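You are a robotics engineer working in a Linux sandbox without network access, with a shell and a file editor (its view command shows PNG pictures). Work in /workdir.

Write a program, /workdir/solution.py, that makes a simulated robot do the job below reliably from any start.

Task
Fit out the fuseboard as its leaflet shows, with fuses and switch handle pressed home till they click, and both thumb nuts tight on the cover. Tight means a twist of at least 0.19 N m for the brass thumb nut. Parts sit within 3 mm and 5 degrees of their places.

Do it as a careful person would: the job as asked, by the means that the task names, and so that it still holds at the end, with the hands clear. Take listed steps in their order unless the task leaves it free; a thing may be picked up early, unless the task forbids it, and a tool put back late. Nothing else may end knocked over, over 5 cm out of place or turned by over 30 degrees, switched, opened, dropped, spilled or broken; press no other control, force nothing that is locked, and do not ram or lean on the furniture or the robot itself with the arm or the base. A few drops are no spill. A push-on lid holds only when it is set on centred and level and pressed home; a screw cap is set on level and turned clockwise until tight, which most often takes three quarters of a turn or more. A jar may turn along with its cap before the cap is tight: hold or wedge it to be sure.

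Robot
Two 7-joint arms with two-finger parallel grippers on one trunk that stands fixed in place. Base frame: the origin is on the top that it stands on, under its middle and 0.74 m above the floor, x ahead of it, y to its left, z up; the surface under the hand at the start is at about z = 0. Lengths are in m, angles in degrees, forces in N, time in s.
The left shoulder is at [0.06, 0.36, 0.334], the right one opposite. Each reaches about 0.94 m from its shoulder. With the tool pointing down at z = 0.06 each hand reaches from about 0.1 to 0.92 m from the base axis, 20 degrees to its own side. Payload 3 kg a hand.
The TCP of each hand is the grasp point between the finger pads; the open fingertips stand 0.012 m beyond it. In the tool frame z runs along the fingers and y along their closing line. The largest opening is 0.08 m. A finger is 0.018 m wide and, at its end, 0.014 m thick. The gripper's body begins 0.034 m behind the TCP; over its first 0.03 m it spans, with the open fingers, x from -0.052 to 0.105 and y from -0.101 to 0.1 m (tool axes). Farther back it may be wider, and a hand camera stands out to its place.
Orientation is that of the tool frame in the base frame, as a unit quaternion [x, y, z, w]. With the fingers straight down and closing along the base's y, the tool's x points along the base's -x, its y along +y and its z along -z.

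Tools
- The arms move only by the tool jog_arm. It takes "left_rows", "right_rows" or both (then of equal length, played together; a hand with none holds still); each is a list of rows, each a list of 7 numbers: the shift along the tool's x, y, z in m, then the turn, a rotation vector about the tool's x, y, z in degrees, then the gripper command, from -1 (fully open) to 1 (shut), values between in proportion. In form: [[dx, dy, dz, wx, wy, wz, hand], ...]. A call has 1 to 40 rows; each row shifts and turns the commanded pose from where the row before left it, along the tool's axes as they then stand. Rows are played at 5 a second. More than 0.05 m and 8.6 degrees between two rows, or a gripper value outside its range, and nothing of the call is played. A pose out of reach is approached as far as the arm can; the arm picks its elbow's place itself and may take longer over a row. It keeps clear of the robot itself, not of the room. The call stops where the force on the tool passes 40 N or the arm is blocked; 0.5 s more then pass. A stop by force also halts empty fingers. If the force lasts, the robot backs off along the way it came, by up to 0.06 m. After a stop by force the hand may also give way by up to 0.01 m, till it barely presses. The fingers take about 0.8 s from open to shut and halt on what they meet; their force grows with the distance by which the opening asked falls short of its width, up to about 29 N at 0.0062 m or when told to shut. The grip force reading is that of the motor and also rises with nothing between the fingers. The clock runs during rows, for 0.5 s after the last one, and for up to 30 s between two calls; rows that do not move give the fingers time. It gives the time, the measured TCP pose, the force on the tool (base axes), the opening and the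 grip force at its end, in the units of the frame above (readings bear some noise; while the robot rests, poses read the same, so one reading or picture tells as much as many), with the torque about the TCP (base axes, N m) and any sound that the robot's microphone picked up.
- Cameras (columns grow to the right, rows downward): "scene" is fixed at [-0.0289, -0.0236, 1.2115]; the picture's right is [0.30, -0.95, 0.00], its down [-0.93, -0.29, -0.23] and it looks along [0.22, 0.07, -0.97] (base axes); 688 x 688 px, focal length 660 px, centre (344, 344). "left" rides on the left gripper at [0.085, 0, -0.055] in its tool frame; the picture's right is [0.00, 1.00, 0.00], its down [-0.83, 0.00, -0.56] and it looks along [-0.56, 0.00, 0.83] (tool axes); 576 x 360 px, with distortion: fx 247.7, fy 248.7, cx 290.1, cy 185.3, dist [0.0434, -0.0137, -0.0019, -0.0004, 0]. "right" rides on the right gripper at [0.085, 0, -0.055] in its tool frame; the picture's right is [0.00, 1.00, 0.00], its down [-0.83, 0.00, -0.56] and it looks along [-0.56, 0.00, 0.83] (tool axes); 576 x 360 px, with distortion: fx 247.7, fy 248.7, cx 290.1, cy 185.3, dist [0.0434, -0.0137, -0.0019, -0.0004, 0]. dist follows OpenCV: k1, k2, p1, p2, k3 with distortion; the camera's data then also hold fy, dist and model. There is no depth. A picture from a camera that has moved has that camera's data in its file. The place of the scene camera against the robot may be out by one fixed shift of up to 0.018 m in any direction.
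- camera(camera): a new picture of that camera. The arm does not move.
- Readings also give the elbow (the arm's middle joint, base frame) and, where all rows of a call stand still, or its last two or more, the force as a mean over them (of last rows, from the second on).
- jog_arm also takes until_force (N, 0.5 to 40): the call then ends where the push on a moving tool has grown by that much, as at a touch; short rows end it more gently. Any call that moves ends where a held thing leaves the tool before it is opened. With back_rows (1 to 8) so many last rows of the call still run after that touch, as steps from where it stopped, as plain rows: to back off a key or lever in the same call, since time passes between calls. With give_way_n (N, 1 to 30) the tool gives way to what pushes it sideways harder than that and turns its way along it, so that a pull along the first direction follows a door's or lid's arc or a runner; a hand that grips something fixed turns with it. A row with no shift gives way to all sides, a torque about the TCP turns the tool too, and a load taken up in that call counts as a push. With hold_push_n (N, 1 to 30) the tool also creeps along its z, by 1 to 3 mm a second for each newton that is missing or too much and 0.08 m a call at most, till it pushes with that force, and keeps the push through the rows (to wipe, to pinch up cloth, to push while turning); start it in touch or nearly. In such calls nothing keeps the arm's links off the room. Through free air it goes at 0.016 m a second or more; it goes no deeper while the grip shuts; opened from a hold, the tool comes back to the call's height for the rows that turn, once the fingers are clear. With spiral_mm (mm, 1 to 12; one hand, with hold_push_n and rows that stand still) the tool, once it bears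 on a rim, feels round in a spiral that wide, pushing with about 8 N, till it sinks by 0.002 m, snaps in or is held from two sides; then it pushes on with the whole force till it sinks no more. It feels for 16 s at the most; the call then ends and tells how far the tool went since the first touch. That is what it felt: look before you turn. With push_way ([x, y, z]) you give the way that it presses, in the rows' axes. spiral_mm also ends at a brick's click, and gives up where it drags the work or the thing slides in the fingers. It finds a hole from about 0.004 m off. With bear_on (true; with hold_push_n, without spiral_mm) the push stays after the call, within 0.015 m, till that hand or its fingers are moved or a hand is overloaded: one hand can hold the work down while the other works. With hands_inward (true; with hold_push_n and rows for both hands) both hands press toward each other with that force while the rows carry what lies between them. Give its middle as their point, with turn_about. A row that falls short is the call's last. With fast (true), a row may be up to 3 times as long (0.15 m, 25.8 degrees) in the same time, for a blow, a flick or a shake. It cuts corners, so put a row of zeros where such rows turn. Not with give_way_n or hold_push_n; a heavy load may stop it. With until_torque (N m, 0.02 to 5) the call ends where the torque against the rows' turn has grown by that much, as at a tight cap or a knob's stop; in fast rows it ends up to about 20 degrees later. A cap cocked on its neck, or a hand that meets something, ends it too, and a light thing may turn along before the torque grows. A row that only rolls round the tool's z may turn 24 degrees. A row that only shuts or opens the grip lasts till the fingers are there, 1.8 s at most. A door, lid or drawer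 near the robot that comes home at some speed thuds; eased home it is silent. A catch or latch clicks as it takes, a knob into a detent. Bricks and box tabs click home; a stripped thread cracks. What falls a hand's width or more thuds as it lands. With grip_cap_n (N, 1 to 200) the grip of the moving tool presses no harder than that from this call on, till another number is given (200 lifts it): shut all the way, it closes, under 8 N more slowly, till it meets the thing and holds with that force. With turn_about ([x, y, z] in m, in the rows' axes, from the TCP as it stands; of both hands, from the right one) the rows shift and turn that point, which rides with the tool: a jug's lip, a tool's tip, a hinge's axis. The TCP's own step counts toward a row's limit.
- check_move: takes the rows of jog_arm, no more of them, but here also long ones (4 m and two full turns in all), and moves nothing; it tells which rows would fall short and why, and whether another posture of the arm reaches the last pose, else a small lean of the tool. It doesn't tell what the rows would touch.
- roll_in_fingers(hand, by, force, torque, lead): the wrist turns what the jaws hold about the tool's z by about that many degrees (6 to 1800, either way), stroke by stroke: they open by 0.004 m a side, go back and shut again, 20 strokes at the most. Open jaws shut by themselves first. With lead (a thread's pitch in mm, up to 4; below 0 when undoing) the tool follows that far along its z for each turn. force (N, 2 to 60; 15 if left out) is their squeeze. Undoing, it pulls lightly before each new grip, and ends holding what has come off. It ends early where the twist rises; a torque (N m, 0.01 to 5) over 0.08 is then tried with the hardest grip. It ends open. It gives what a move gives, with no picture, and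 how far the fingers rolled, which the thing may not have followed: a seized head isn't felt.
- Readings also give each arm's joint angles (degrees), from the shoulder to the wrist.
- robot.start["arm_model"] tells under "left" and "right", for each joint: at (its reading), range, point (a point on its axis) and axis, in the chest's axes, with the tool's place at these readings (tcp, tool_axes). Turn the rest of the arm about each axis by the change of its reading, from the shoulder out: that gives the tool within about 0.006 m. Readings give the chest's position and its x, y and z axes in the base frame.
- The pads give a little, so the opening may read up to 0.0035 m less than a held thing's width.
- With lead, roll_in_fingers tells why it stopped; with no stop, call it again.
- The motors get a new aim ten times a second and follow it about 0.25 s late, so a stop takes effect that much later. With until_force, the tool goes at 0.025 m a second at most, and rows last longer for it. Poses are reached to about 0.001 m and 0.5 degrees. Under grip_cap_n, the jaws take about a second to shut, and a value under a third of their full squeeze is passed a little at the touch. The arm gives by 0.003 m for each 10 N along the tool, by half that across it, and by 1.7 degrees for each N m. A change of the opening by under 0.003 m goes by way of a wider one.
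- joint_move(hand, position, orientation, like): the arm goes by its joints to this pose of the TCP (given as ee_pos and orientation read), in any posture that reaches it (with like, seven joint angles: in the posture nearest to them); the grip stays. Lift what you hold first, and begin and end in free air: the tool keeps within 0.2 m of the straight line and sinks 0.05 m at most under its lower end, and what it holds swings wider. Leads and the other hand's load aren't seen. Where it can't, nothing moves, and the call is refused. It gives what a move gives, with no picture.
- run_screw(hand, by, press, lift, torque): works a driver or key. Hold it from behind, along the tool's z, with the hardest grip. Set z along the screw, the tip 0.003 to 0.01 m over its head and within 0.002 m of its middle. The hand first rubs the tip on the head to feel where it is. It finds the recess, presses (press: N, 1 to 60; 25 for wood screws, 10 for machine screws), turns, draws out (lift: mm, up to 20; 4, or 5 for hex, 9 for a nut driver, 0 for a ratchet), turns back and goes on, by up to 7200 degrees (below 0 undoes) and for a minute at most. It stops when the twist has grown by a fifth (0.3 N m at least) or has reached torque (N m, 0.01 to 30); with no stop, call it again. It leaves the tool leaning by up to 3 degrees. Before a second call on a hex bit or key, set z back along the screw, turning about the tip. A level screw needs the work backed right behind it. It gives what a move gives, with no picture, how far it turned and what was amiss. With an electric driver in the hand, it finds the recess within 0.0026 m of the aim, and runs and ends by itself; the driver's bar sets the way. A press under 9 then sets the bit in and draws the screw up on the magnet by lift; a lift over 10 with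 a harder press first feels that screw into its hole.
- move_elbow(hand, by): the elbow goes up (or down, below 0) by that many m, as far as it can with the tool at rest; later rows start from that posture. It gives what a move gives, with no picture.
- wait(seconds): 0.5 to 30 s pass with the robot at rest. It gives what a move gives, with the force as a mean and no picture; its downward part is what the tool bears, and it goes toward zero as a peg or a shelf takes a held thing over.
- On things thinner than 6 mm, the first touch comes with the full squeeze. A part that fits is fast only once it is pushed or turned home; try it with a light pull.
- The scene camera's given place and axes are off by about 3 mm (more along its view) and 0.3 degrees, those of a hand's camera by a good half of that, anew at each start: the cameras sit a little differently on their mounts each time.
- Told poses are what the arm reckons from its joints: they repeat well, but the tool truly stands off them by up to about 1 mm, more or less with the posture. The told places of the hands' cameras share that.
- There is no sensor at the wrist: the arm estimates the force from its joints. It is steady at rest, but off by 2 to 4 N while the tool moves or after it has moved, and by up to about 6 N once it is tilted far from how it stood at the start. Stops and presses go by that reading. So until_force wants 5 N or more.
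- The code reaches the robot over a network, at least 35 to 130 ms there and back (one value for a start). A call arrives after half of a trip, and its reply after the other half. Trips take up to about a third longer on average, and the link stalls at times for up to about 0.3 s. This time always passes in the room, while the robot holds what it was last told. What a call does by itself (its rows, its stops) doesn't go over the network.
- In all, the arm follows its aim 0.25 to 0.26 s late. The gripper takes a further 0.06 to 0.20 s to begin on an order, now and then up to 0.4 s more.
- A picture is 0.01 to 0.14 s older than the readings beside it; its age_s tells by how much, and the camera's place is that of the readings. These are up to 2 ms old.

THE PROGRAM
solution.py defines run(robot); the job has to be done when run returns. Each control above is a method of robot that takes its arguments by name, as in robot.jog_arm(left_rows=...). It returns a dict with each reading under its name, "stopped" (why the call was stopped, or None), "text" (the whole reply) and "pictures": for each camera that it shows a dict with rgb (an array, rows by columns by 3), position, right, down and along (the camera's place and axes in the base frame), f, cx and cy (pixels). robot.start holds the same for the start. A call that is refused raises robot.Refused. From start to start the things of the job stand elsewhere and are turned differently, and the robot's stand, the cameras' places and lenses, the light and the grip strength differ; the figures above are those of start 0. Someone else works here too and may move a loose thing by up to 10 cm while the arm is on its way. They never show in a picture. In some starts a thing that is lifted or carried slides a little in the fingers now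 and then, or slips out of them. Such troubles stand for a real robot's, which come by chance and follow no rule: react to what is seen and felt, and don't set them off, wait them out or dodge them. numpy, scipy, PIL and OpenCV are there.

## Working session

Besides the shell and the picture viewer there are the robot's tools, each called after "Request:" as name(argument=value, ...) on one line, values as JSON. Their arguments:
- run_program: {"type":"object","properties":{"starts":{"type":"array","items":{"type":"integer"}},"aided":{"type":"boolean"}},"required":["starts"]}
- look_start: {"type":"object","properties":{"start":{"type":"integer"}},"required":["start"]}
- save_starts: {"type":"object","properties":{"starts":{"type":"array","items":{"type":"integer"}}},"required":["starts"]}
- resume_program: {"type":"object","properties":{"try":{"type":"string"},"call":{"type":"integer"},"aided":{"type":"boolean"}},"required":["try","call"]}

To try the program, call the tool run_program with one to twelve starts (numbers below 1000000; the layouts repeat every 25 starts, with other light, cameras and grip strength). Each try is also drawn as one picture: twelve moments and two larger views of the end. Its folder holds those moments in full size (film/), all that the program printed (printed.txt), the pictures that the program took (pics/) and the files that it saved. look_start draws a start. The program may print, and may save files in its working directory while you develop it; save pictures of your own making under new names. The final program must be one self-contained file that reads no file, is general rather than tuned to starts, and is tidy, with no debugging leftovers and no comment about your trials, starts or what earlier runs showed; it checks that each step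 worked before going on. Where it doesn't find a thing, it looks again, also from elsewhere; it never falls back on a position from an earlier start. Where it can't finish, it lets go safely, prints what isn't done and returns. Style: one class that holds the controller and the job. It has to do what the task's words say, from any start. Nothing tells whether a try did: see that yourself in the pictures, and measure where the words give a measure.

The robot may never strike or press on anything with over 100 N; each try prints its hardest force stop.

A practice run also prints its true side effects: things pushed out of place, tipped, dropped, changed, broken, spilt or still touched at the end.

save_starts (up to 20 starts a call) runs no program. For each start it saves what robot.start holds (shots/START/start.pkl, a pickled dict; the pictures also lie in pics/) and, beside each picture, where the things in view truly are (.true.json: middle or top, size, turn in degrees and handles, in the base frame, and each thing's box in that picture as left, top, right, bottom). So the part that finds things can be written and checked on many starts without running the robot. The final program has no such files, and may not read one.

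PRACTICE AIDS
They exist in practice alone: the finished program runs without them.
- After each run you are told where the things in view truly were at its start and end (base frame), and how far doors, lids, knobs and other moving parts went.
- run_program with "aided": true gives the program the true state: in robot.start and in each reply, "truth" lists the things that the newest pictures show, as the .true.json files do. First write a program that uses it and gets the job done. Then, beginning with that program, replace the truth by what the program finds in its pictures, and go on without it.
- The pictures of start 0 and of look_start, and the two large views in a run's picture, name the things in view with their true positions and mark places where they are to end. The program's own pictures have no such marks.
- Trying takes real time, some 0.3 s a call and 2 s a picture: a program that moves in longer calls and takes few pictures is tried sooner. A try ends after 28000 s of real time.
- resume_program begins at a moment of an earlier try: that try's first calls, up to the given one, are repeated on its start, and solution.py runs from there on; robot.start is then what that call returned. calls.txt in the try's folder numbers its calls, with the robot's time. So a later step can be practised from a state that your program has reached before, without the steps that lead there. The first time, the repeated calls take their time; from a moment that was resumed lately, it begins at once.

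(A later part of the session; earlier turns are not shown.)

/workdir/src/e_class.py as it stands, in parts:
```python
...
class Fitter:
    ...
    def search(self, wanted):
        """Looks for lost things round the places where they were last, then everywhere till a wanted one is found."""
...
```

```bash
cd /workdir; for s in 0 20 5 9; do python dev/sum.py 023_start$s; done; cat tmp/o1.txt
```

```text
 LOOKROUND#0 survey-FAIL#37
#37 t78 shield -110: r0 h.83 b.57 h.64 b.42 b.54 s.66
#62 t141 shield -78: l10~~ h.85 b.71 h.88 b.57 b.64 s.92
#91 t183 shield -46: r0 h.79 b.70 h.87 b.67 b.65 s.99
#117 t217 shield -14: l10 h.87 b.79 h.90 b.69 b.66 s.87
#143 t251 shield 18: l10 h.83 b.78 h.89 b.75 b.62 s.98
#167 t281 shield 50: r0 h.77 b.67 h.63 b.55 b.63 s.77
#192 t316 carrier -110: r28DETOUR SET_DOWN#205 h.68 h.70 r0 h.90 b.74 h.92 b.77 sp <snap> b.68 s.53
#240 t375 carrier -78: r0 h.80 b.74 h.71 b.76 sp <snap> b.73 s.59
#265 t406 carrier -46: l10~ h.75 b.73 h.72 b.67 sp <snap> b.74 s.73
#294 t453 carrier -14: r0 h.62 b.74 h.66 b.77 sp <snap> b.75 s.55
#322 t495 carrier 18: l10 h.86 b.79 h.72 b.71 sp <snap> b.76 s.77
#349 t535 carrier 50: r0 LOST#358(brown cover) h.72 b.69 h.64 b.64 sp <snap> b.65 s.58
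#376 t573 handle 130: NEW#383(brown cover) l0 h.84 b.70 h.91 b.59 <snap> b.58 s.89
#407 t614 cover -30: l0 h.64 b.58 h.67 b.58 sp b.76 s.72
#431 t651 nut -140: r0 h.50 b.48 h.59 b.38 b.46 s.69 TIGHTEN r108 b.35 T0.32
#492 t776 nut 80: r0 h.55 b.59 h.60 b.58 b.61 s.58 TIGHTEN r108 b.40 T0.18 T0.2 T0.16 T0.28
#595 t978
 LOOKROUND#0 survey-FAIL#37
#37 t80 shield -110: r10 fetch-FAIL#46 l20~~~ CHECK#53 NOTRAVEL#53 fetch-FAIL#53 l20~~~~~~~~~~~~~~~ CHECK#68 NOTRAVEL#68 fetch-FAIL#68 l28~~~ h.26 b.52 h.57 b.43 b.49 s.89
#98 t196 shield -78: l40DETOUR SET_DOWN#109 h0.00 h.11 l0 h.82 b.53 h.81 b.50 b.50 s.87
#144 t255 shield -46: l0 h.81 b.62 h.88 b.59 b.55 s.95
#167 t280 shield -14: l10~~~~ h.70 b.63 h.73 b.57 b.51 s.90
#197 t318 shield 18: l10DETOUR fetch-FAIL#208 NEW#215(white shield) l10DETOUR SET_DOWN#228 <thud> NOTRAVEL#229 way_to-FAIL#229 NEW#236(white shield) r20 h.53 b.64 h.92 b.64 b.63 s.99
#259 t430 shield 50: l0 STOP#272( stopped in row 2 (left hand): the held ) fetch-FAIL#273 NEW#280(yellow shield) l0 h.81 b.59 h.82 b.54 b.52 s.82
#306 t505 carrier -110: r0 h.91 b.72 h.93 b.75 sp <snap> b.66 s.47
#334 t549 carrier -78: r0 h.84 b.72 h.85 b.73 sp <snap> b.69 s.58
#358 t580 carrier -46: r0 h.93 b.74 h.95 b.76 sp <snap> b.69 s.78
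#382 t610 carrier -14: r20 h.83 b.67 h.80 b.69 sp <snap> b.68 s.57
#407 t644 carrier 18: r10DETOUR SET_DOWN#418 h.89 h.88 r0 h.92 b.63 h.86 b.65 sp <snap> b.61 s.70
#453 t702 carrier 50: l0 h.62 b.58 h.68 b.62 sp <snap> b.54 s.73
#479 t741 handle 130: r10 h.85 b.55 h.88 b.55 sp <snap> b.49 s.92
#505 t779 cover -30: l10 h.35 b.49 h.40 b.49 sp b.55 s.70
#531 t817 nut -140: l10 h.85 b.34 h.89 b.35 b.32 s.68 TIGHTEN l108 b.44 T0.24
#592 t939 nut 80: l10 h.56 b.39 h.58 b.32 b.37 s.78 TIGHTEN l108 b.41 T0.14 T0.12 T0.19 T0.21
#691 t1146
 LOOKROUND#0 survey-FAIL#37
#37 t79 shield -110: r0 h.68 b.46 h.56 b.40 b.43 s.71
#62 t143 shield -78: r0 h.59 b.62 h.68 b.61 b.56 s.87
#85 t169 shield -46: r0 h.79 b.63 h.81 b.59 b.57 s.96
#108 t193 shield -14: l0 h.65 b.62 h.63 b.70 b.64 s.91
#134 t234 shield 18: l0 h.79 b.71 h.83 b.68 b.63 s.98
#157 t260 shield 50: r0 h.79 b.56 h.64 b.49 b.55 s.71
#183 t297 carrier -110: l33DETOUR SET_DOWN#196 h.86 h.87 l0 h.74 b.58 h.71 b.52 sp <snap> b.53 s.57
#232 t367 carrier -78: r7DETOUR SET_DOWN#246 h.22 h.23 r33DETOUR SET_DOWN#268 h.71 h.67 r0 h.86 b.65 h.85 b.68 sp <snap> b.54 s.55
#303 t479 carrier -46: l28 h.92 b.67 h.87 b.70 sp <snap> b.67 s.74
#329 t521 carrier -14: l0 h.73 b.74 h.71 b.72 sp <snap> b.64 s.67
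#353 t551 carrier 18: l28DETOUR LOST#357(brown cover) SET_DOWN#364 h.88 h.92 NEW#381(brown cover) l0 h.47 b.73 h.18 b.73 sp <snap> b.63 s.79
#405 t621 carrier 50: r0 h.85 b.57 h.73 b.56 sp <snap> b.52 s.59
#432 t663 handle 130: r0 h.52 b.48 h.48 b.38 sp <snap> b.37 s.88
#456 t691 cover -30: l0 h.54 b.37 h.56 b.37 sp press_home-FAIL#478 h.60 b.37 sp b.71 s.73
#488 t746 nut -140: l10 h.69 b.59 h.74 b.59 b.57 s.77 TIGHTEN r108 b.46 T0.41
#554 t888 nut 80: l0 h.68 b.63 h.81 b.57 sp b.62 s.84 TIGHTEN l108 b.64 T0.27
#618 t1030
 LOOKROUND#0 LOOKROUND#36 survey-FAIL#73
#73 t160 shield -110: r0 STOP#84( stopped in row 3 (right hand): the held) fetch-FAIL#84 NEW#91(red shield) r0 h.84 b.56 h.61 b.45 b.53 s.74
#116 t229 shield -78: r0 NEW#120(yellow shield) h.65 b.71 h.75 b.65 b.65 s.90
#139 t255 shield -46: r0 h.89 b.73 h.93 b.68 b.65 s.98
#162 t279 shield -14: l10 h.64 b.65 h.67 b.61 b.53 s.88
#188 t315 shield 18: r0 h.78 b.67 h.85 b.64 b.66 s.99
#214 t349 shield 50: l10DETOUR SET_DOWN#228 h.84 h.86 r10 h.76 b.63 h.74 b.50 b.56 s.81
#264 t419 carrier -110: r21DETOUR STOP#278( stopped in row 6 (right hand): the held) fetch-FAIL#278 NEW#286(red carrier) l52DETOUR SET_DOWN#297 h.45 h.34 LOST#309(red carrier) NEW#317(red carrier) l52DETOUR SET_DOWN#331 h.29 h.33 r0 h.88 b.76 h.89 b.73 sp <snap> b.65 s.62
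#370 t583 carrier -78: l20 h.72 b.58 h.68 b.55 sp <snap> b.59 s.71
#396 t621 carrier -46: l28 h.91 b.60 h.78 b.59 sp <snap> b.60 s.74
#420 t656 carrier -14: l10 h.66 b.64 h.72 b.59 sp <snap> b.58 s.57
#444 t688 carrier 18: l20 h.78 b.63 h.81 b.59 sp <snap> b.60 s.68
#468 t720 carrier 50: l0 h.55 b.62 h.37 b.66 sp <snap> b.53 s.79
#492 t750 handle 130: r0 h.48 b.60 h.49 b.50 sp <snap> b.50 s.90
#519 t786 cover -30: l10 h.19 b.50 h.20 b.50 sp b.58 s.74
#545 t824 nut -140: r0 h.60 b.50 h.59 b.43 b.44 s.57 TIGHTEN r108 b.61 T0.16 T0.41
#620 t977 nut 80: l0 h.82 b.58 h.90 b.44 b.55 s.84 TIGHTEN l108 b.64 T0.31
#689 t1113
11 carrier gap 4 [(0.29,0.08) l180: r48>35 w44 skew12!9 l97] [(0.16,0.02) l97: l7>7 w28!4 l97] [(0.50,-0.08) l97: r52>45 w41!8 l0] r0 22s
23 nut gap 100 l48!5 44s
 2 shield gap 48 [(0.51,-0.49) l90: r0>0 w27 l90] [(0.66,0.03) l90: l40>50 w27!8 q5=-98 l0] l0 10s
18 shield gap 72 l10 2s
22 shield gap 47 [(0.32,-0.46) l90: r20>20 w16!4 l90] [(0.38,-0.52) l90: r56>34 w52!7 l0] r20 56s
 6 shield gap 12 [(0.09,-0.21) l90: r40>50 w27!7 l0] r10 4s
23 shield gap 26 [(0.45,-0.27) l90: r10>10 w52 l90] [(0.39,-0.47) l90: r56>34 w52!7 l0] r10 15s
 0 carrier gap 6 [(0.24,0.59) l95: l33>62 w18!6 l0] r0 1s
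 8 nut gap 65 [(0.18,-0.04) lean 90 FAIL] fail_1_8 99s
12 carrier gap 75 [(0.14,0.17) l95: r28>67 w18!9 q5=-97 l0] r0 4s
20 handle gap 94 [(0.51,-0.43) l180: r56>34 w16!6 l90] [(0.56,-0.34) l90: l33>57 w16!6 l0] l0 40s
22 shield gap 81 [(0.13,-0.51) l90: r40>40 w16!4 l90] [(0.42,-0.13) l90: l33>57 w27!7 l0] l0 28s
16 carrier gap 66 r0 0s
22 shield gap 20 r28!5 3s
12 nut gap 16 l0 2s
11 nut gap 60 l0 2s
16 nut gap 70 [(0.39,-0.36) lean 180 FAIL] fail_1_16 601s
 3 carrier gap 64 [(0.52,0.19) l180: r48>35 w44!7 l97] [(0.44,-0.22) l97: l33>64 w41!7 l0] l0 9s
 7 carrier gap 32 r0 0s
 9 carrier gap 28 [(0.45,0.38) l180: r28>57 w23!6 l95] [(0.53,-0.11) l95: r33>62 w18!5 l0] r0 12s
 9 nut gap 38 [(0.37,-0.06) lean 180 FAIL] fail_1_20 520s
24 carrier gap 38 [(0.05,0.22) l180: r20>20 w44!5 l180] [(0.45,0.15) l180: r33>50 w44!6 l97] [(0.53,0.16) l97: r0>0 w41 l97] [(0.46,0.18) l97: r33>64 w41!6 l0] l0 32s
 4 shield gap 35 r20!4 1s
19 shield gap 100 l20 2s
 9 shield gap 100 [(0.38,-0.30) l90: r56>34 w52!8 l0] r0 3s
 7 carrier gap 14 [(0.53,0.19) l95: l0>0 w23 l95] [(0.63,0.26) l95: l52>43 w18!5 l0] l0 8s
 9 shield gap 100 l10 2s
22 handle gap 25 l0 0s
19 nut gap 100 [(0.52,-0.37) lean 180 FAIL] fail_1_28 494s
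14 shield gap 3 l0 1s
```

View /workdir/runs/023_start20/film.png

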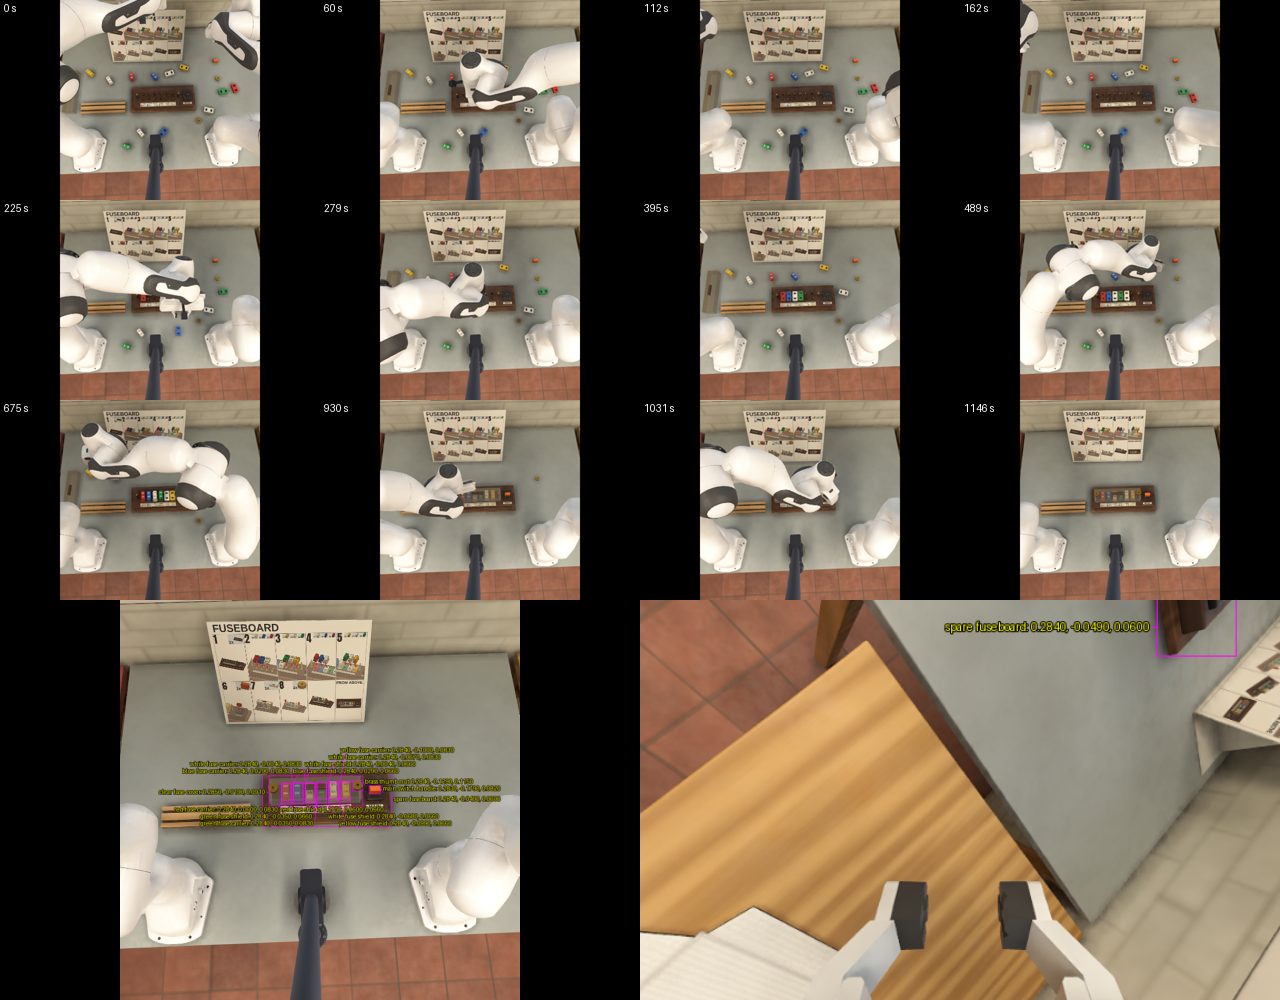

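```bash
cd /workdir; pkill -f tmp/t8.py; tail -n +31 tmp/o1.txt; cat > tmp/nt.py <<'E'
import sys,re
for run in sys.argv[1:]:
    on=False; out=''; tw=False
    for l in open(f'/workdir/runs/{run}/log.txt'):
        s=l.strip()
        if s.startswith('> tighten'): on=True; out=run+' '
        elif s.startswith('< tighten'): on=False; print(out,'\n')
        elif on and s.startswith('> twist_on'): out+='\n   ['
        elif on and s.startswith('< twist_on'): out+=' ]'
        elif on and 'jog_a' in s:
            m=re.search(r'jog_a \w (\d+) .*?\((\S+) (\S+) (\S+) y(\S+) l.*F \[(.*?)\] Tz (\S+) w(\S+) g(\d+)',s)
            shut=float(m[8])<28
            out+=' %s%s'%('*' if shut else 'o',m[7])+('(g%s)'%m[9] if shut and 'g' not in out else '')
E
python tmp/nt.py 023_start0 023_start20 023_start5 023_start9; python dev/sum.py 023_start20 632 660 150
```

```text
023_start0  o0.05 o0.0 o0.1 o-0.01 *0.03(g28) o0.16 *0.14 o0.01 *0.5 o0.05 *0.13 o0.17 *0.01 o0.01 *0.06 o0.09 *0.02 o0.1 *-0.03 o0.0 *0.15 o0.1 *0.04 o0.06 *0.03 o0.07
   [ *0.59 o0.27 o-0.02 ] o-0.01 o0.23 o-0.05 

023_start0  o-0.09 o0.19 o0.07 o0.18 *0.1(g29) o0.13 *0.11 o0.13 *0.18 o0.2 *0.1 o0.04 *-0.02 o0.09 *0.1 o0.13 *-0.03 o0.15 *0.2 o0.02 *0.08 o0.24 *0.16 o0.14 *0.06 o0.09
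   [ *-0.06 o0.05 *0.25 o0.07 *0.39 o0.25 *0.15 o0.07 *0.14 o0.05 o0.04 ] *0.08 o0.06
   [ *0.0 o0.18 *0.2 o0.2 *0.13 o0.07 *0.33 o0.13 *0.12 o0.0 o0.07 ] *0.09 o-0.04
   [ *0.15 o0.06 *0.09 o-0.07 *0.3 o0.16 *0.09 o-0.01 *0.11 o-0.04 o0.02 ] *0.07 o-0.14
   [ *0.0 o0.15 *0.21 o0.04 *0.26 o-0.02 o0.15 ] o0.18 o0.09 o0.09 

023_start20  o-0.19 o0.08 o-0.05 o0.0 *-0.12(g24) o-0.01 *-0.15 o-0.05 *-0.06 o-0.01 *-0.04 o-0.1 *-0.03 o-0.17 *-0.09 o-0.05 *0.01 o-0.11 *-0.11 o-0.02 *-0.02 o-0.03 *-0.09 o-0.11 *0.02 o-0.05
   [ *0.1 o0.01 *0.24 o0.0 o-0.06 ] o-0.02 o-0.07 o-0.26 

023_start20  o-0.2 o0.04 o0.08 o-0.07 *-0.02(g24) o0.02 *-0.1 o-0.15 *0.0 o-0.06 *-0.02 o-0.14 *-0.09 o-0.14 *-0.01 o0.04 *-0.03 o0.03 *0.04 o0.11 *-0.07 o-0.04 *-0.09 o-0.04 *-0.12 o-0.13
   [ *0.0 o-0.08 *-0.19 o-0.09 *-0.05 o-0.07 *0.11 o-0.03 *0.04 o-0.05 o0.01 ] *0.01 o-0.14
   [ *-0.02 o0.01 *-0.03 o-0.09 *-0.07 o-0.08 *-0.05 o-0.11 *0.02 o-0.1 o-0.12 ] *-0.03 o-0.14
   [ *0.15 o-0.04 *-0.04 o-0.16 *-0.08 o-0.16 *-0.26 o-0.13 *0.0 o-0.15 o-0.11 ] *0.03 o0.03
   [ *0.09 o-0.12 o0.03 ] o-0.01 o-0.1 o-0.17 

023_start5  o-0.16 o-0.17 o-0.31 o-0.19 *-0.11(g45) o-0.01 *-0.22 o0.07 *-0.25 o-0.04 *0.07 o-0.1 *0.01 o0.09 *0.08 o-0.14 *-0.15 o-0.16 *-0.06 o-0.09 *-0.17 o-0.1 *0.01 o-0.17 *-0.13 o-0.26
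   [ *-0.04 o-0.07 *-0.15 o-0.01 *0.02 o-0.16 *0.18 o-0.23 o-0.11 ] o-0.13 o-0.08 o-0.17 

023_start5  o-0.18 o-0.06 o-0.03 o-0.05 *-0.01(g45) o-0.1 *-0.02 o-0.06 *-0.14 o-0.15 *-0.17 o-0.16 *0.03 o-0.17 *0.03 o0.0 *-0.02 o0.07 *-0.05 o-0.18 *-0.05 o0.03 *-0.12 o0.13 *0.25 o0.19
   [ *0.25 o-0.02 o-0.19 ] o-0.19 o-0.04 o-0.05 

023_start9  o-0.08 o0.15 o0.04 o0.05 *0.27(g36) o-0.06 *0.1 o-0.03 *-0.04 o-0.02 *0.07 o-0.03 *0.0 o0.12 *0.13 o0.15 *-0.04 o-0.04 *-0.06 o0.05 *-0.04 o-0.1 *0.12 o0.07 *0.31 o0.09
   [ *0.07 o-0.03 *0.1 o-0.02 *0.16 o0.0 *0.02 o-0.01 *0.05 o0.08 o0.13 ] *-0.12 o-0.06
   [ *0.19 o0.08 *0.4 o-0.01 o0.08 ] o0.11 o0.1 o0.09 

023_start9  o-0.21 o-0.18 o0.13 o-0.06 *-0.19(g37) o-0.16 *-0.13 o-0.19 *-0.1 o-0.17 *-0.04 o0.02 *-0.23 o0.01 *-0.24 o-0.05 *-0.2 o-0.27 *-0.03 o-0.24 *-0.11 o-0.13 *-0.11 o-0.12 *-0.06 o-0.2
   [ *0.07 o-0.07 *-0.17 o-0.17 *-0.07 o-0.18 *0.16 o-0.15 o-0.12 ] o-0.1 o-0.21 o-0.18 

#632 t1019 l 12  (284.8 -129.2 124.4 y167.9 l179.7) F [-0.2 -0.1 0.6] Tz -0.14 w34.3 g0
#633 t1023 l 12  (284.9 -129.3 123.9 y-47.9 l180.0) F [1.2 -0.3 -3.1] Tz -0.01 w24.0 g24
#634 t1027 l 12  (285.1 -128.9 124.7 y167.8 l179.8) F [0.1 -0.6 0.5] Tz 0.04 w34.1 g0
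#635 t1031 l 12  (284.8 -129.2 124.1 y-48.2 l179.7) F [0.4 0.6 0.2] Tz -0.03 w23.8 g24
#636 t1035 l 12  (285.0 -129.0 124.4 y167.8 l179.7) F [1.0 -0.8 0.8] Tz 0.03 w33.6 g0
#637 t1039 l 12  (284.8 -129.3 123.7 y-48.0 l179.7) F [1.3 -2.6 0.3] Tz 0.04 w23.8 g24
#638 t1043 l 12  (285.0 -129.4 124.1 y168.0 l179.8) F [1.1 -0.9 0.9] Tz 0.11 w33.6 g0
#639 t1046 l 12  (284.7 -129.1 124.2 y-47.9 l179.9) F [0.7 -0.4 0.9] Tz -0.07 w24.0 g24
#640 t1049 l 12  (284.3 -129.2 124.5 y168.2 l179.8) F [0.7 -0.8 0.7] Tz -0.04 w34.1 g0
#641 t1053 l 12  (285.2 -129.6 123.7 y-48.0 l179.9) F [1.0 -0.4 -1.5] Tz -0.09 w24.2 g24
#642 t1057 l 12  (285.5 -129.1 124.3 y168.1 l179.7) F [-0.4 1.0 -0.5] Tz -0.04 w34.3 g0
#643 t1060 l 12  (284.8 -129.1 125.0 y-48.0 l179.8) F [0.7 2.3 1.0] Tz -0.12 w24.2 g24
#644 t1064 l 12  (284.4 -129.2 124.7 y168.0 l179.9) F [-0.5 -0.1 0.6] Tz -0.13 w34.3 g0
> twist_on_nut left
#645 t1066 l 4  (284.6 -129.2 124.6 y162.3 l179.9) F [-0.5 -0.9 1.2] Tz 0.0 w24.2 g24
#646 t1066 l 1  (284.6 -129.2 124.6 y161.8 l179.9) F [-0.8 -1.4 0.9] Tz -0.08 w34.3 g0
#647 t1068 l 4  (284.6 -129.1 124.5 y156.1 l179.9) F [-0.4 0.6 0.3] Tz -0.19 w24.2 g24
#648 t1069 l 1  (284.6 -129.1 124.5 y156.1 l179.9) F [0.1 0.0 0.3] Tz -0.09 w34.3 g0
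#649 t1071 l 4  (284.7 -129.1 124.5 y150.0 l179.9) F [-0.4 0.0 0.1] Tz -0.05 w24.0 g24
#650 t1072 l 1  (284.9 -129.1 124.3 y150.0 l179.9) F [-0.6 0.0 -0.1] Tz -0.07 w33.8 g0
#651 t1074 l 4  (284.9 -129.1 124.3 y144.1 l179.9) F [0.9 -0.1 0.9] Tz 0.11 w23.8 g24
#652 t1075 l 1  (284.9 -129.1 124.3 y144.1 l179.9) F [1.0 -0.1 1.4] Tz -0.03 w33.6 g0
#653 t1076 l 4  (285.0 -129.2 124.2 y138.4 l179.9) F [0.4 0.0 0.8] Tz 0.04 w24.0 g24
#654 t1078 l 1  (285.0 -129.2 124.2 y137.9 l179.9) F [0.4 -0.4 1.0] Tz -0.05 w33.8 g0
#655 t1079 l 5  (285.6 -129.1 124.0 y168.1 l179.9) F [-1.0 0.6 -0.1] Tz 0.01 w33.8 g0
< twist_on_nut 0.14
#656 t1082 l 12  (284.5 -130.0 124.8 y-48.0 l179.7) F [-1.3 -3.9 -0.1] Tz 0.01 w24.0 g24
#657 t1086 l 12  (285.0 -129.3 124.1 y168.0 l179.8) F [0.7 1.0 0.1] Tz -0.14 w34.1 g0
> twist_on_nut left
#658 t1088 l 4  (284.9 -129.4 124.1 y162.3 l179.8) F [-0.9 0.1 1.0] Tz -0.02 w24.0 g24
#659 t1089 l 1  (284.9 -129.4 124.0 y161.8 l179.8) F [-0.5 -0.3 0.8] Tz 0.01 w34.1 g0
#660 t1090 l 4  (285.1 -129.6 124.0 y156.2 l179.8) F [-0.4 0.4 0.7] Tz -0.03 w24.2 g24
```

```bash
cd /workdir; cat dev/x_roll.py dev/x_nut.py; ls runs | tr '\n' ' '; grep -il "roll" runs/*/log.txt runs/*/printed.txt 2>/dev/null; grep -l "roll_in" runs/*/calls.txt
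```

```text
def experiment(robot):
    hand = "right"
    def short(r): return [l for l in r["text"].split("\n") if not l.startswith(("left", "chest", "right_o", "right_elb"))]
    def nutstate():
        robot.camera(camera=hand); L("NUT", [(t["centre"], t["yaw"], t["foot_top_z"]) for t in _S.truth if "nut" in t["name"]])
    def jog(rows, **k): return robot.jog_arm(**{hand + "_rows": rows}, **k)
    L(list(robot.start.keys()))
    jog([[0, 0, 0, 0, 0, -24, 0.1]] * 9); nutstate()
    for by, torque in ((150, 0.08), (150, 0.08), (150, 0.08), (150, 0.08), (150, 0.22), (150, 0.22), (60, 0.3), (60, 0.5)):
        r = robot.roll_in_fingers(hand=hand, by=by, force=15, torque=torque, lead=1.0)
        L("ROLL", by, torque, short(r), {k: v for k, v in r.items() if not k.startswith(("left", "right", "chest", "text", "truth", "pictures"))}); nutstate()
        n = int(max(0, r[hand + "_joint angles"][6] + 100) // 24)
        if n: jog([[0, 0, 0, 0, 0, -24, 0.1]] * n)
    jog([[0, 0, 0, 0, 0, 0, 1]])
    for s in range(12):
        r = jog([[0, 0, 0, 0, 0, 4, 1]] + [[0, 0, 0, 0, 0, 0, 1]] * 2); nutstate()
    jog([[0, 0, 0, 0, 0, 0, 0.1]])
    for cap in (4, 8, 12, 16, 20, 25):
        jog([[0, 0, 0, 0, 0, 0, 1]] * 8, grip_cap_n=cap)
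        r = jog([[0, 0, 0, 0, 0, -4, 1]] * 4); L("cap", cap, r[hand + "_finger_force"]); nutstate()
        jog([[0, 0, 0, 0, 0, 0, 0.1]]); jog([[0, 0, 0, 0, 0, 16, 0.1]])
def tighten(self, nut):
    hand, way = self.take_hold_of_nut(nut)
    R = self.robot
    def jog(rows, **k):
        self.note(R.jog_arm(**{hand + "_rows": rows}, **k))
    self.glide(hand, way.low)
    view = self.look(hand); b = self.measure_board(view); self.move_board(b)
    goal = frame(way.pose[:3, :3], nut.pose[:3, 3] + [0, 0, NUT_GRIP])
    self.glide(hand, goal, step=0.01)
    L([(k, v) for k, v in self.readings.items() if "allow" in k], self.readings[hand + "_joint angles"])
    def nutstate():
        self.look(hand); L("NUT", [(t["centre"], t["yaw"], t["foot_top_z"]) for t in _S.truth if "nut" in t["name"]])
    if nut.seat[0, 3] < 0:
        for by in (1440, 1800):
            r = R.roll_in_fingers(hand=hand, by=by, force=15, torque=0.3, lead=1.0); self.note(r)
            L([l for l in r["text"].split("\n") if not l.startswith(("left", "right", "chest"))]); nutstate()
        self.aims[hand] = self.tool(hand)
    else:
        allow = [v for k, v in self.readings.items() if "allow" in k and k.startswith(hand)][0]
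        back = int((-allow[1] - 10) // 24)
        if back > 0: jog([[0, 0, 0, 0, 0, -24, 0.1]] * back)
        for s in range(12):
            jog([[0, 0, 0, 0, 0, 0, 1]])
            jog([[0, 0, 0.001 / 15, 0, 0, 24, 1]] * 9, until_torque=0.15)
            stop = self.readings["stopped"]
            L([(k, v) for k, v in self.readings.items() if "allow" in k], self.readings[hand + "_joint angles"])
            if stop: nutstate()
            if stop and s > 6: break
            jog([[0, 0, 0, 0, 0, 0, 0.1]]); jog([[0, 0, 0, 0, 0, -24, 0.1]] * 9)
        jog([[0, 0, 0, 0, 0, 0, 0.1]]); jog([[0, 0, 0, 0, 0, -24, 0.1]] * 3)
    nutstate()
    jog([[0, 0, 0, 0, 0, -2, 0.1]] * 2); jog([[0, 0, 0, 0, 0, 2, 0.1]] * 2)
    jog([[0, 0, 0, 0, 0, 0, 1]])
    for s in range(14):
        jog([[0, 0, 0, 0, 0, 3, 1]] + [[0, 0, 0, 0, 0, 0, 1]] * 2)
        L(self.readings[hand + "_wrist_torque"], self.readings[hand + "_finger_force"]); nutstate()
    jog([[0, 0, 0, 0, 0, 0, 0.1]]); nutstate()
    self.aims[hand] = self.tool(hand); self.withdraw(hand, way)
Fitter.tighten = tighten
003_start4 004_start4 005_start4 006_start4 007_start13 008_start4 009_start4 010_start0 010_start1 010_start2 010_start4 010_start5 010_start6 011_start10 011_start11 011_start12 011_start13 011_start14 011_start15 011_start3 011_start7 011_start8 011_start9 012_start16 012_start17 012_start18 012_start19 012_start20 012_start21 012_start22 012_start23 012_start24 013_start0 014_start0 014_start3 015_start1 015_start3 016_start0 016_start3 016_start8 017_start3 018_start3 019_start19 020_start20 021_start0 021_start1 021_start20 022_start20 023_start0 023_start20 023_start5 023_start9 runs/016_start3/log.txt
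runs/017_start3/log.txt
runs/018_start3/log.txt
runs/009_start4/printed.txt
runs/009_start4/calls.txt
runs/016_start3/calls.txt
runs/017_start3/calls.txt
runs/018_start3/calls.txt
```

```bash
cd /workdir; grep -v camera runs/018_start3/log.txt | cut -c1-520 | head -110
```

```text
/workdir/runs/018_start3
['stopped', 'text', 'clock', 'left_ee_pos', 'left_orientation', 'left_wrist_force', 'left_mean force', 'left_wrist_torque', 'left_width', 'left_finger_force', 'left_joint angles', 'left_elbow', 'right_ee_pos', 'right_orientation', 'right_wrist_force', 'right_mean force', 'right_wrist_torque', 'right_width', 'right_finger_force', 'right_joint angles', 'right_elbow', 'chest position', 'chest axes', 'fingers rolled', 'strokes', 'truth', 'pictures', 'arm_model']
#1 t314 jog_a r 9  (338.2 118.8 123.9 y-34.4 l179.4) F [-0.6, 0.6, -0.8] Tz 0.04 w36.2
NUT [([0.337, 0.119, 0.116], 57.0, [0.109, 0.123])]
#3 t323 roll_ r   (337.3 119.5 123.1 y175.3 l179.4) F [-1.2, 0.0, -0.4] Tz -0.01 w38.0
ROLL 150 0.08 ['clock: 322.8', 'right_ee_pos: [0.3373, 0.1195, 0.1231]', 'right_wrist_force: [-1.2, 0.0, -0.4]', 'right_mean force: [-1.38, 0.43, -0.39]', 'right_wrist_torque: [0.01, -0.2, -0.01]', 'right_width: 0.038', 'right_finger_force: 0.1', 'right_joint angles: [61.1, 19.8, -1.2, 126.4, 1.7, 34.0, 63.2]', 'fingers rolled: 150.0', 'strokes: 2'] {'stopped': None, 'clock': 322.8, 'fingers rolled': 150.0, 'strokes': 2}
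NUT [([0.337, 0.119, 0.115], -94.0, [0.108, 0.122]), ([0.471, -0.022, 0.007], 90.0, [0.0, 0.014])]
#5 t325 jog_a r 6  (337.6 119.9 123.2 y-40.3 l179.7) F [-1.0, -0.5, -0.2] Tz 0.05 w36.0
#6 t340 roll_ r   (337.7 119.5 122.8 y-53.7 l179.6) F [-2.0, 0.5, -0.7] Tz -0.01 w38.0 STOP the twist at the wrist rose to the torque asked for
ROLL 150 0.08 ['clock: 340.0', 'right_ee_pos: [0.3377, 0.1195, 0.1228]', 'right_wrist_force: [-2.0, 0.5, -0.7]', 'right_mean force: [-1.6, 0.31, -1.02]', 'right_wrist_torque: [-0.23, -0.12, -0.01]', 'right_width: 0.038', 'right_finger_force: 0.1', 'right_joint angles: [36.5, 21.6, 22.9, 126.1, -13.8, 34.9, -57.0]', 'fingers rolled: 42.0', 'strokes: 2', 'stopped: the twist at the wrist rose to the torque asked for'] {'stopped': 'the twist at the wrist rose to the torque asked for', 'clock': 340.0, 'fingers rolled': 
NUT [([0.337, 0.119, 0.115], -144.0, [0.108, 0.122])]
#8 t341 jog_a r 1  (337.8 119.8 122.9 y-29.7 l179.7) F [-1.2, 1.1, -0.2] Tz 0.0 w36.0
#9 t354 roll_ r   (337.7 119.7 122.9 y-29.3 l179.8) F [-1.6, -0.5, -0.9] Tz -0.04 w38.0 STOP the twist at the wrist rose to the torque asked for
ROLL 150 0.08 ['clock: 353.9', 'right_ee_pos: [0.3377, 0.1197, 0.1229]', 'right_wrist_force: [-1.6, -0.5, -0.9]', 'right_mean force: [-1.68, -0.25, -0.9]', 'right_wrist_torque: [-0.02, -0.19, -0.04]', 'right_width: 0.038', 'right_finger_force: 0.1', 'right_joint angles: [32.0, 22.4, 27.3, 126.0, -17.3, 35.3, -78.9]', 'fingers rolled: 0.0', 'strokes: 2', 'stopped: the twist at the wrist rose to the torque asked for'] {'stopped': 'the twist at the wrist rose to the torque asked for', 'clock': 353.9, 'fingers rolled':
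NUT [([0.337, 0.119, 0.115], -148.0, [0.108, 0.122])]
#11 t367 roll_ r   (337.5 119.7 122.8 y-29.3 l179.8) F [-2.6, -0.7, -1.6] Tz -0.06 w38.0 STOP the twist at the wrist rose to the torque asked for
ROLL 150 0.08 ['clock: 367.1', 'right_ee_pos: [0.3375, 0.1197, 0.1228]', 'right_wrist_force: [-2.6, -0.7, -1.6]', 'right_mean force: [-2.48, -0.34, -1.7]', 'right_wrist_torque: [-0.09, -0.26, -0.06]', 'right_width: 0.038', 'right_finger_force: 0.1', 'right_joint angles: [31.8, 22.3, 27.5, 126.1, -17.5, 35.1, -78.7]', 'fingers rolled: 0.0', 'strokes: 2', 'stopped: the twist at the wrist rose to the torque asked for'] {'stopped': 'the twist at the wrist rose to the torque asked for', 'clock': 367.1, 'fingers rolled':
NUT [([0.337, 0.119, 0.115], -150.0, [0.108, 0.122])]
#13 t387 roll_ r   (337.6 119.9 122.8 y-119.2 l179.8) F [-1.7, -1.2, -0.4] Tz 0.01 w38.0
ROLL 150 0.22 ['clock: 386.6', 'right_ee_pos: [0.3376, 0.1199, 0.1228]', 'right_wrist_force: [-1.7, -1.2, -0.4]', 'right_mean force: [-1.99, -1.04, -0.76]', 'right_wrist_torque: [0.08, -0.14, 0.01]', 'right_width: 0.038', 'right_finger_force: 0.1', 'right_joint angles: [42.4, 20.7, 17.1, 126.5, -10.7, 33.9, 6.5]', 'fingers rolled: 150.0', 'strokes: 3'] {'stopped': None, 'clock': 386.6, 'fingers rolled': 150.0, 'strokes': 3}
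NUT [([0.337, 0.119, 0.115], -153.0, [0.108, 0.122]), ([0.471, -0.022, 0.007], 90.0, [0.0, 0.014])]
#15 t388 jog_a r 4  (338.2 119.6 122.9 y-23.1 l179.8) F [-0.6, 0.4, -0.2] Tz -0.08 w36.0
#16 t399 roll_ r   (337.1 119.4 122.9 y-173.1 l179.8) F [-1.8, 0.7, 0.1] Tz -0.07 w38.5
ROLL 150 0.22 ['clock: 398.8', 'right_ee_pos: [0.3371, 0.1194, 0.1229]', 'right_wrist_force: [-1.8, 0.7, 0.1]', 'right_mean force: [-1.98, 1.11, -0.28]', 'right_wrist_torque: [-0.06, -0.07, -0.07]', 'right_width: 0.0385', 'right_finger_force: 0.1', 'right_joint angles: [47.2, 20.2, 12.5, 126.6, -7.8, 33.7, 58.6]', 'fingers rolled: 150.0', 'strokes: 2'] {'stopped': None, 'clock': 398.8, 'fingers rolled': 150.0, 'strokes': 2}
NUT [([0.338, 0.119, 0.115], -155.0, [0.108, 0.122]), ([0.471, -0.022, 0.007], 90.0, [0.0, 0.014])]
#18 t401 jog_a r 6  (336.7 119.8 123.4 y-28.5 l179.8) F [-1.8, -1.3, -1.0] Tz 0.1 w35.5
#19 t408 roll_ r   (337.9 120.4 122.9 y-89.2 l179.8) F [-1.1, -0.6, -0.3] Tz 0.06 w38.2
ROLL 60 0.3 ['clock: 408.5', 'right_ee_pos: [0.3379, 0.1204, 0.1229]', 'right_wrist_force: [-1.1, -0.6, -0.3]', 'right_mean force: [-1.19, -0.5, -0.56]', 'right_wrist_torque: [-0.02, -0.29, 0.06]', 'right_width: 0.0382', 'right_finger_force: 0.0', 'right_joint angles: [32.5, 22.3, 26.9, 126.0, -17.3, 35.0, -18.9]', 'fingers rolled: 60.0', 'strokes: 1'] {'stopped': None, 'clock': 408.5, 'fingers rolled': 60.0, 'strokes': 1}
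NUT [([0.338, 0.119, 0.115], -155.0, [0.108, 0.122])]
#21 t410 jog_a r 3  (337.7 120.0 122.8 y-17.2 l179.7) F [-2.7, -0.4, 0.1] Tz 0.04 w36.2
#22 t417 roll_ r   (337.7 119.4 124.1 y-77.2 l179.7) F [-0.5, -0.1, -2.1] Tz -0.04 w38.5
ROLL 60 0.5 ['clock: 417.2', 'right_ee_pos: [0.3377, 0.1194, 0.1241]', 'right_wrist_force: [-0.5, -0.1, -2.1]', 'right_mean force: [-0.71, -0.21, -2.19]', 'right_wrist_torque: [-0.01, -0.01, -0.04]', 'right_width: 0.0385', 'right_finger_force: 0.0', 'right_joint angles: [30.0, 22.5, 29.2, 126.1, -18.7, 35.2, -30.0]', 'fingers rolled: 60.0', 'strokes: 1'] {'stopped': None, 'clock': 417.2, 'fingers rolled': 60.0, 'strokes': 1}
NUT [([0.338, 0.119, 0.115], -155.0, [0.108, 0.122])]
#24 t419 jog_a r 2  (337.1 119.7 123.3 y-29.3 l179.9) F [-1.4, -0.5, -0.4] Tz -0.05 w36.5
#25 t420 jog_a r 1  (337.1 119.9 123.4 y-29.4 l179.9) F [-0.9, -0.4, 0.8] Tz -0.12 w23.8
#26 t421 jog_a r 3  (337.6 119.7 123.4 y-33.2 l179.9) F [-1.2, 0.2, -0.2] Tz 0.08 w23.5
NUT [([0.337, 0.119, 0.115], -155.0, [0.108, 0.122])]
#28 t422 jog_a r 3  (337.7 119.6 123.4 y-37.0 l179.8) F [-1.5, -0.8, -0.7] Tz 0.09 w23.5
NUT [([0.337, 0.119, 0.115], -156.0, [0.108, 0.122])]
#30 t423 jog_a r 3  (337.5 119.8 123.4 y-41.0 l179.9) F [-1.3, -0.4, -0.3] Tz 0.22 w23.5
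NUT [([0.337, 0.119, 0.115], -159.0, [0.108, 0.122])]
#32 t425 jog_a r 3  (337.7 119.7 123.3 y-44.7 l180.0) F [-2.2, -0.9, 1.4] Tz 0.27 w23.5
NUT [([0.337, 0.119, 0.115], -162.0, [0.108, 0.122])]
#34 t426 jog_a r 3  (337.6 119.8 123.3 y-48.8 l179.9) F [-0.2, -1.6, -0.1] Tz 0.18 w23.5
NUT [([0.337, 0.119, 0.115], -165.0, [0.108, 0.122])]
#36 t427 jog_a r 3  (337.5 119.9 123.3 y-52.8 l179.9) F [-1.5, 1.9, -2.1] Tz 0.29 w23.8
NUT [([0.337, 0.119, 0.115], -166.0, [0.108, 0.122])]
#38 t428 jog_a r 3  (337.6 119.8 123.3 y-56.9 l179.9) F [-1.7, 0.6, -0.6] Tz 0.16 w24.0
NUT [([0.337, 0.119, 0.115], -166.0, [0.108, 0.122])]
#40 t430 jog_a r 3  (337.5 120.2 123.2 y-60.9 l179.9) F [-1.9, 0.4, 1.3] Tz 0.12 w24.0
NUT [([0.337, 0.119, 0.115], -166.0, [0.108, 0.122])]
#42 t431 jog_a r 3  (337.8 119.7 123.2 y-65.1 l179.9) F [-2.7, -3.0, 0.5] Tz 0.09 w24.0
NUT [([0.337, 0.119, 0.115], -166.0, [0.108, 0.122])]
#44 t432 jog_a r 3  (337.6 120.0 123.1 y-69.2 l179.9) F [-1.6, -1.7, 0.5] Tz 0.03 w23.8
NUT [([0.337, 0.119, 0.115], -166.0, [0.108, 0.122])]
#46 t433 jog_a r 3  (337.6 120.1 123.1 y-73.3 l180.0) F [-2.6, -0.3, -0.9] Tz -0.05 w23.5
NUT [([0.337, 0.119, 0.115], -166.0, [0.108, 0.122])]
#48 t435 jog_a r 3  (337.7 120.0 123.1 y-77.0 l179.8) F [-1.1, -0.3, -2.0] Tz 0.22 w23.5
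NUT [([0.337, 0.119, 0.115], -167.0, [0.108, 0.122])]
#50 t436 jog_a r 1  (337.7 120.0 123.1 y-77.0 l179.8) F [-1.0, 0.7, -2.2] Tz -0.01 w35.5
#51 t439 jog_a r 8  (337.7 119.9 123.4 y-77.0 l179.8) F [-1.7, -0.4, -1.3] Tz 0.0 w24.0
#52 t440 jog_a r 4  (337.5 120.1 123.4 y-61.2 l179.9) F [-2.1, 0.7, -0.8] Tz -0.06 w24.8
cap 4 5.4
NUT [([0.337, 0.119, 0.115], -166.0, [0.108, 0.122])]
#54 t441 jog_a r 1  (337.5 120.1 123.4 y-61.2 l179.9) F [-2.2, 0.7, -0.6] Tz -0.09 w35.7
#55 t442 jog_a r 1  (338.1 119.1 123.6 y-77.5 l179.8) F [-1.4, -1.1, 0.2] Tz -0.01 w35.7
#56 t445 jog_a r 8  (337.8 119.7 123.5 y-77.2 l179.7) F [-0.9, -0.1, -1.0] Tz -0.04 w24.0
#57 t446 jog_a r 4  (337.6 120.2 123.5 y-61.2 l179.7) F [-1.1, 1.1, -2.7] Tz -0.09 w24.8
cap 8 9.8
NUT [([0.337, 0.119, 0.115], -166.0, [0.108, 0.122])]
#59 t448 jog_a r 1  (337.8 119.2 123.5 y-61.2 l179.7) F [-1.6, -0.7, -1.7] Tz -0.01 w35.5
#60 t449 jog_a r 1  (337.6 119.4 123.4 y-77.5 l179.8) F [-1.2, -0.2, -0.8] Tz 0.0 w35.5
#61 t452 jog_a r 8  (337.8 119.6 123.5 y-77.4 l179.8) F [-0.4, -0.5, 0.0] Tz -0.04 w24.0
#62 t453 jog_a r 4  (337.7 119.9 123.5 y-61.3 l179.7) F [-0.4, 0.8, -0.9] Tz -0.07 w24.5
cap 12 13.6
NUT [([0.337, 0.119, 0.115], -166.0, [0.108, 0.122])]
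#64 t454 jog_a r 1  (337.6 119.9 123.4 y-61.3 l179.7) F [-0.7, -0.3, -0.4] Tz -0.05 w35.5
#65 t455 jog_a r 1  (338.3 119.6 124.1 y-77.7 l180.0) F [-2.0, -0.9, 0.2] Tz 0.01 w35.5
#66 t458 jog_a r 8  (337.9 119.6 123.6 y-77.1 l180.0) F [-1.8, -1.7, -0.5] Tz 0.11 w24.0
#67 t459 jog_a r 4  (337.8 119.8 123.6 y-61.4 l179.9) F [-0.8, -1.4, -1.7] Tz -0.22 w24.5
cap 16 17.3
NUT [([0.337, 0.119, 0.115], -166.0, [0.108, 0.122])]
#69 t461 jog_a r 1  (337.8 119.8 123.5 y-61.3 l179.8) F [-1.6, -1.4, -1.3] Tz -0.08 w36.5
#70 t461 jog_a r 1  (338.2 119.8 123.8 y-77.7 l179.8) F [-0.7, -0.2, -0.7] Tz 0.02 w36.5
#71 t464 jog_a r 8  (337.8 119.8 123.6 y-77.4 l180.0) F [-0.2, -0.1, -0.8] Tz -0.14 w23.8
#72 t466 jog_a r 4  (337.6 120.1 123.6 y-61.2 l179.9) F [-1.5, -1.7, 0.9] Tz -0.17 w24.5
cap 20 21.4
NUT [([0.337, 0.119, 0.115], -166.0, [0.108, 0.122])]
#74 t467 jog_a r 1  (337.8 119.1 123.6 y-61.2 l179.9) F [-1.5, -0.5, -1.9] Tz -0.02 w36.2
#75 t468 jog_a r 1  (337.6 119.4 123.5 y-77.5 l179.8) F [-1.7, -0.8, -0.8] Tz -0.09 w36.2
#76 t471 jog_a r 8  (337.8 119.5 123.7 y-77.4 l179.9) F [-1.8, -0.6, -1.4] Tz 0.01 w23.8
#77 t472 jog_a r 4  (337.7 119.7 123.7 y-61.4 l179.9) F [-0.5, -0.9, 0.5] Tz -0.03 w24.3
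cap 25 25.6
NUT [([0.337, 0.119, 0.115], -165.0, [0.108, 0.122])]
#79 t473 jog_a r 1  (337.7 119.7 123.6 y-61.4 l179.9) F [-1.5, -0.3, -0.2] Tz 0.04 w36.2
#80 t474 jog_a r 1  (338.2 119.3 123.5 y-77.3 l179.8) F [-1.0, 0.1, -1.0] Tz 0.0 w36.2
```

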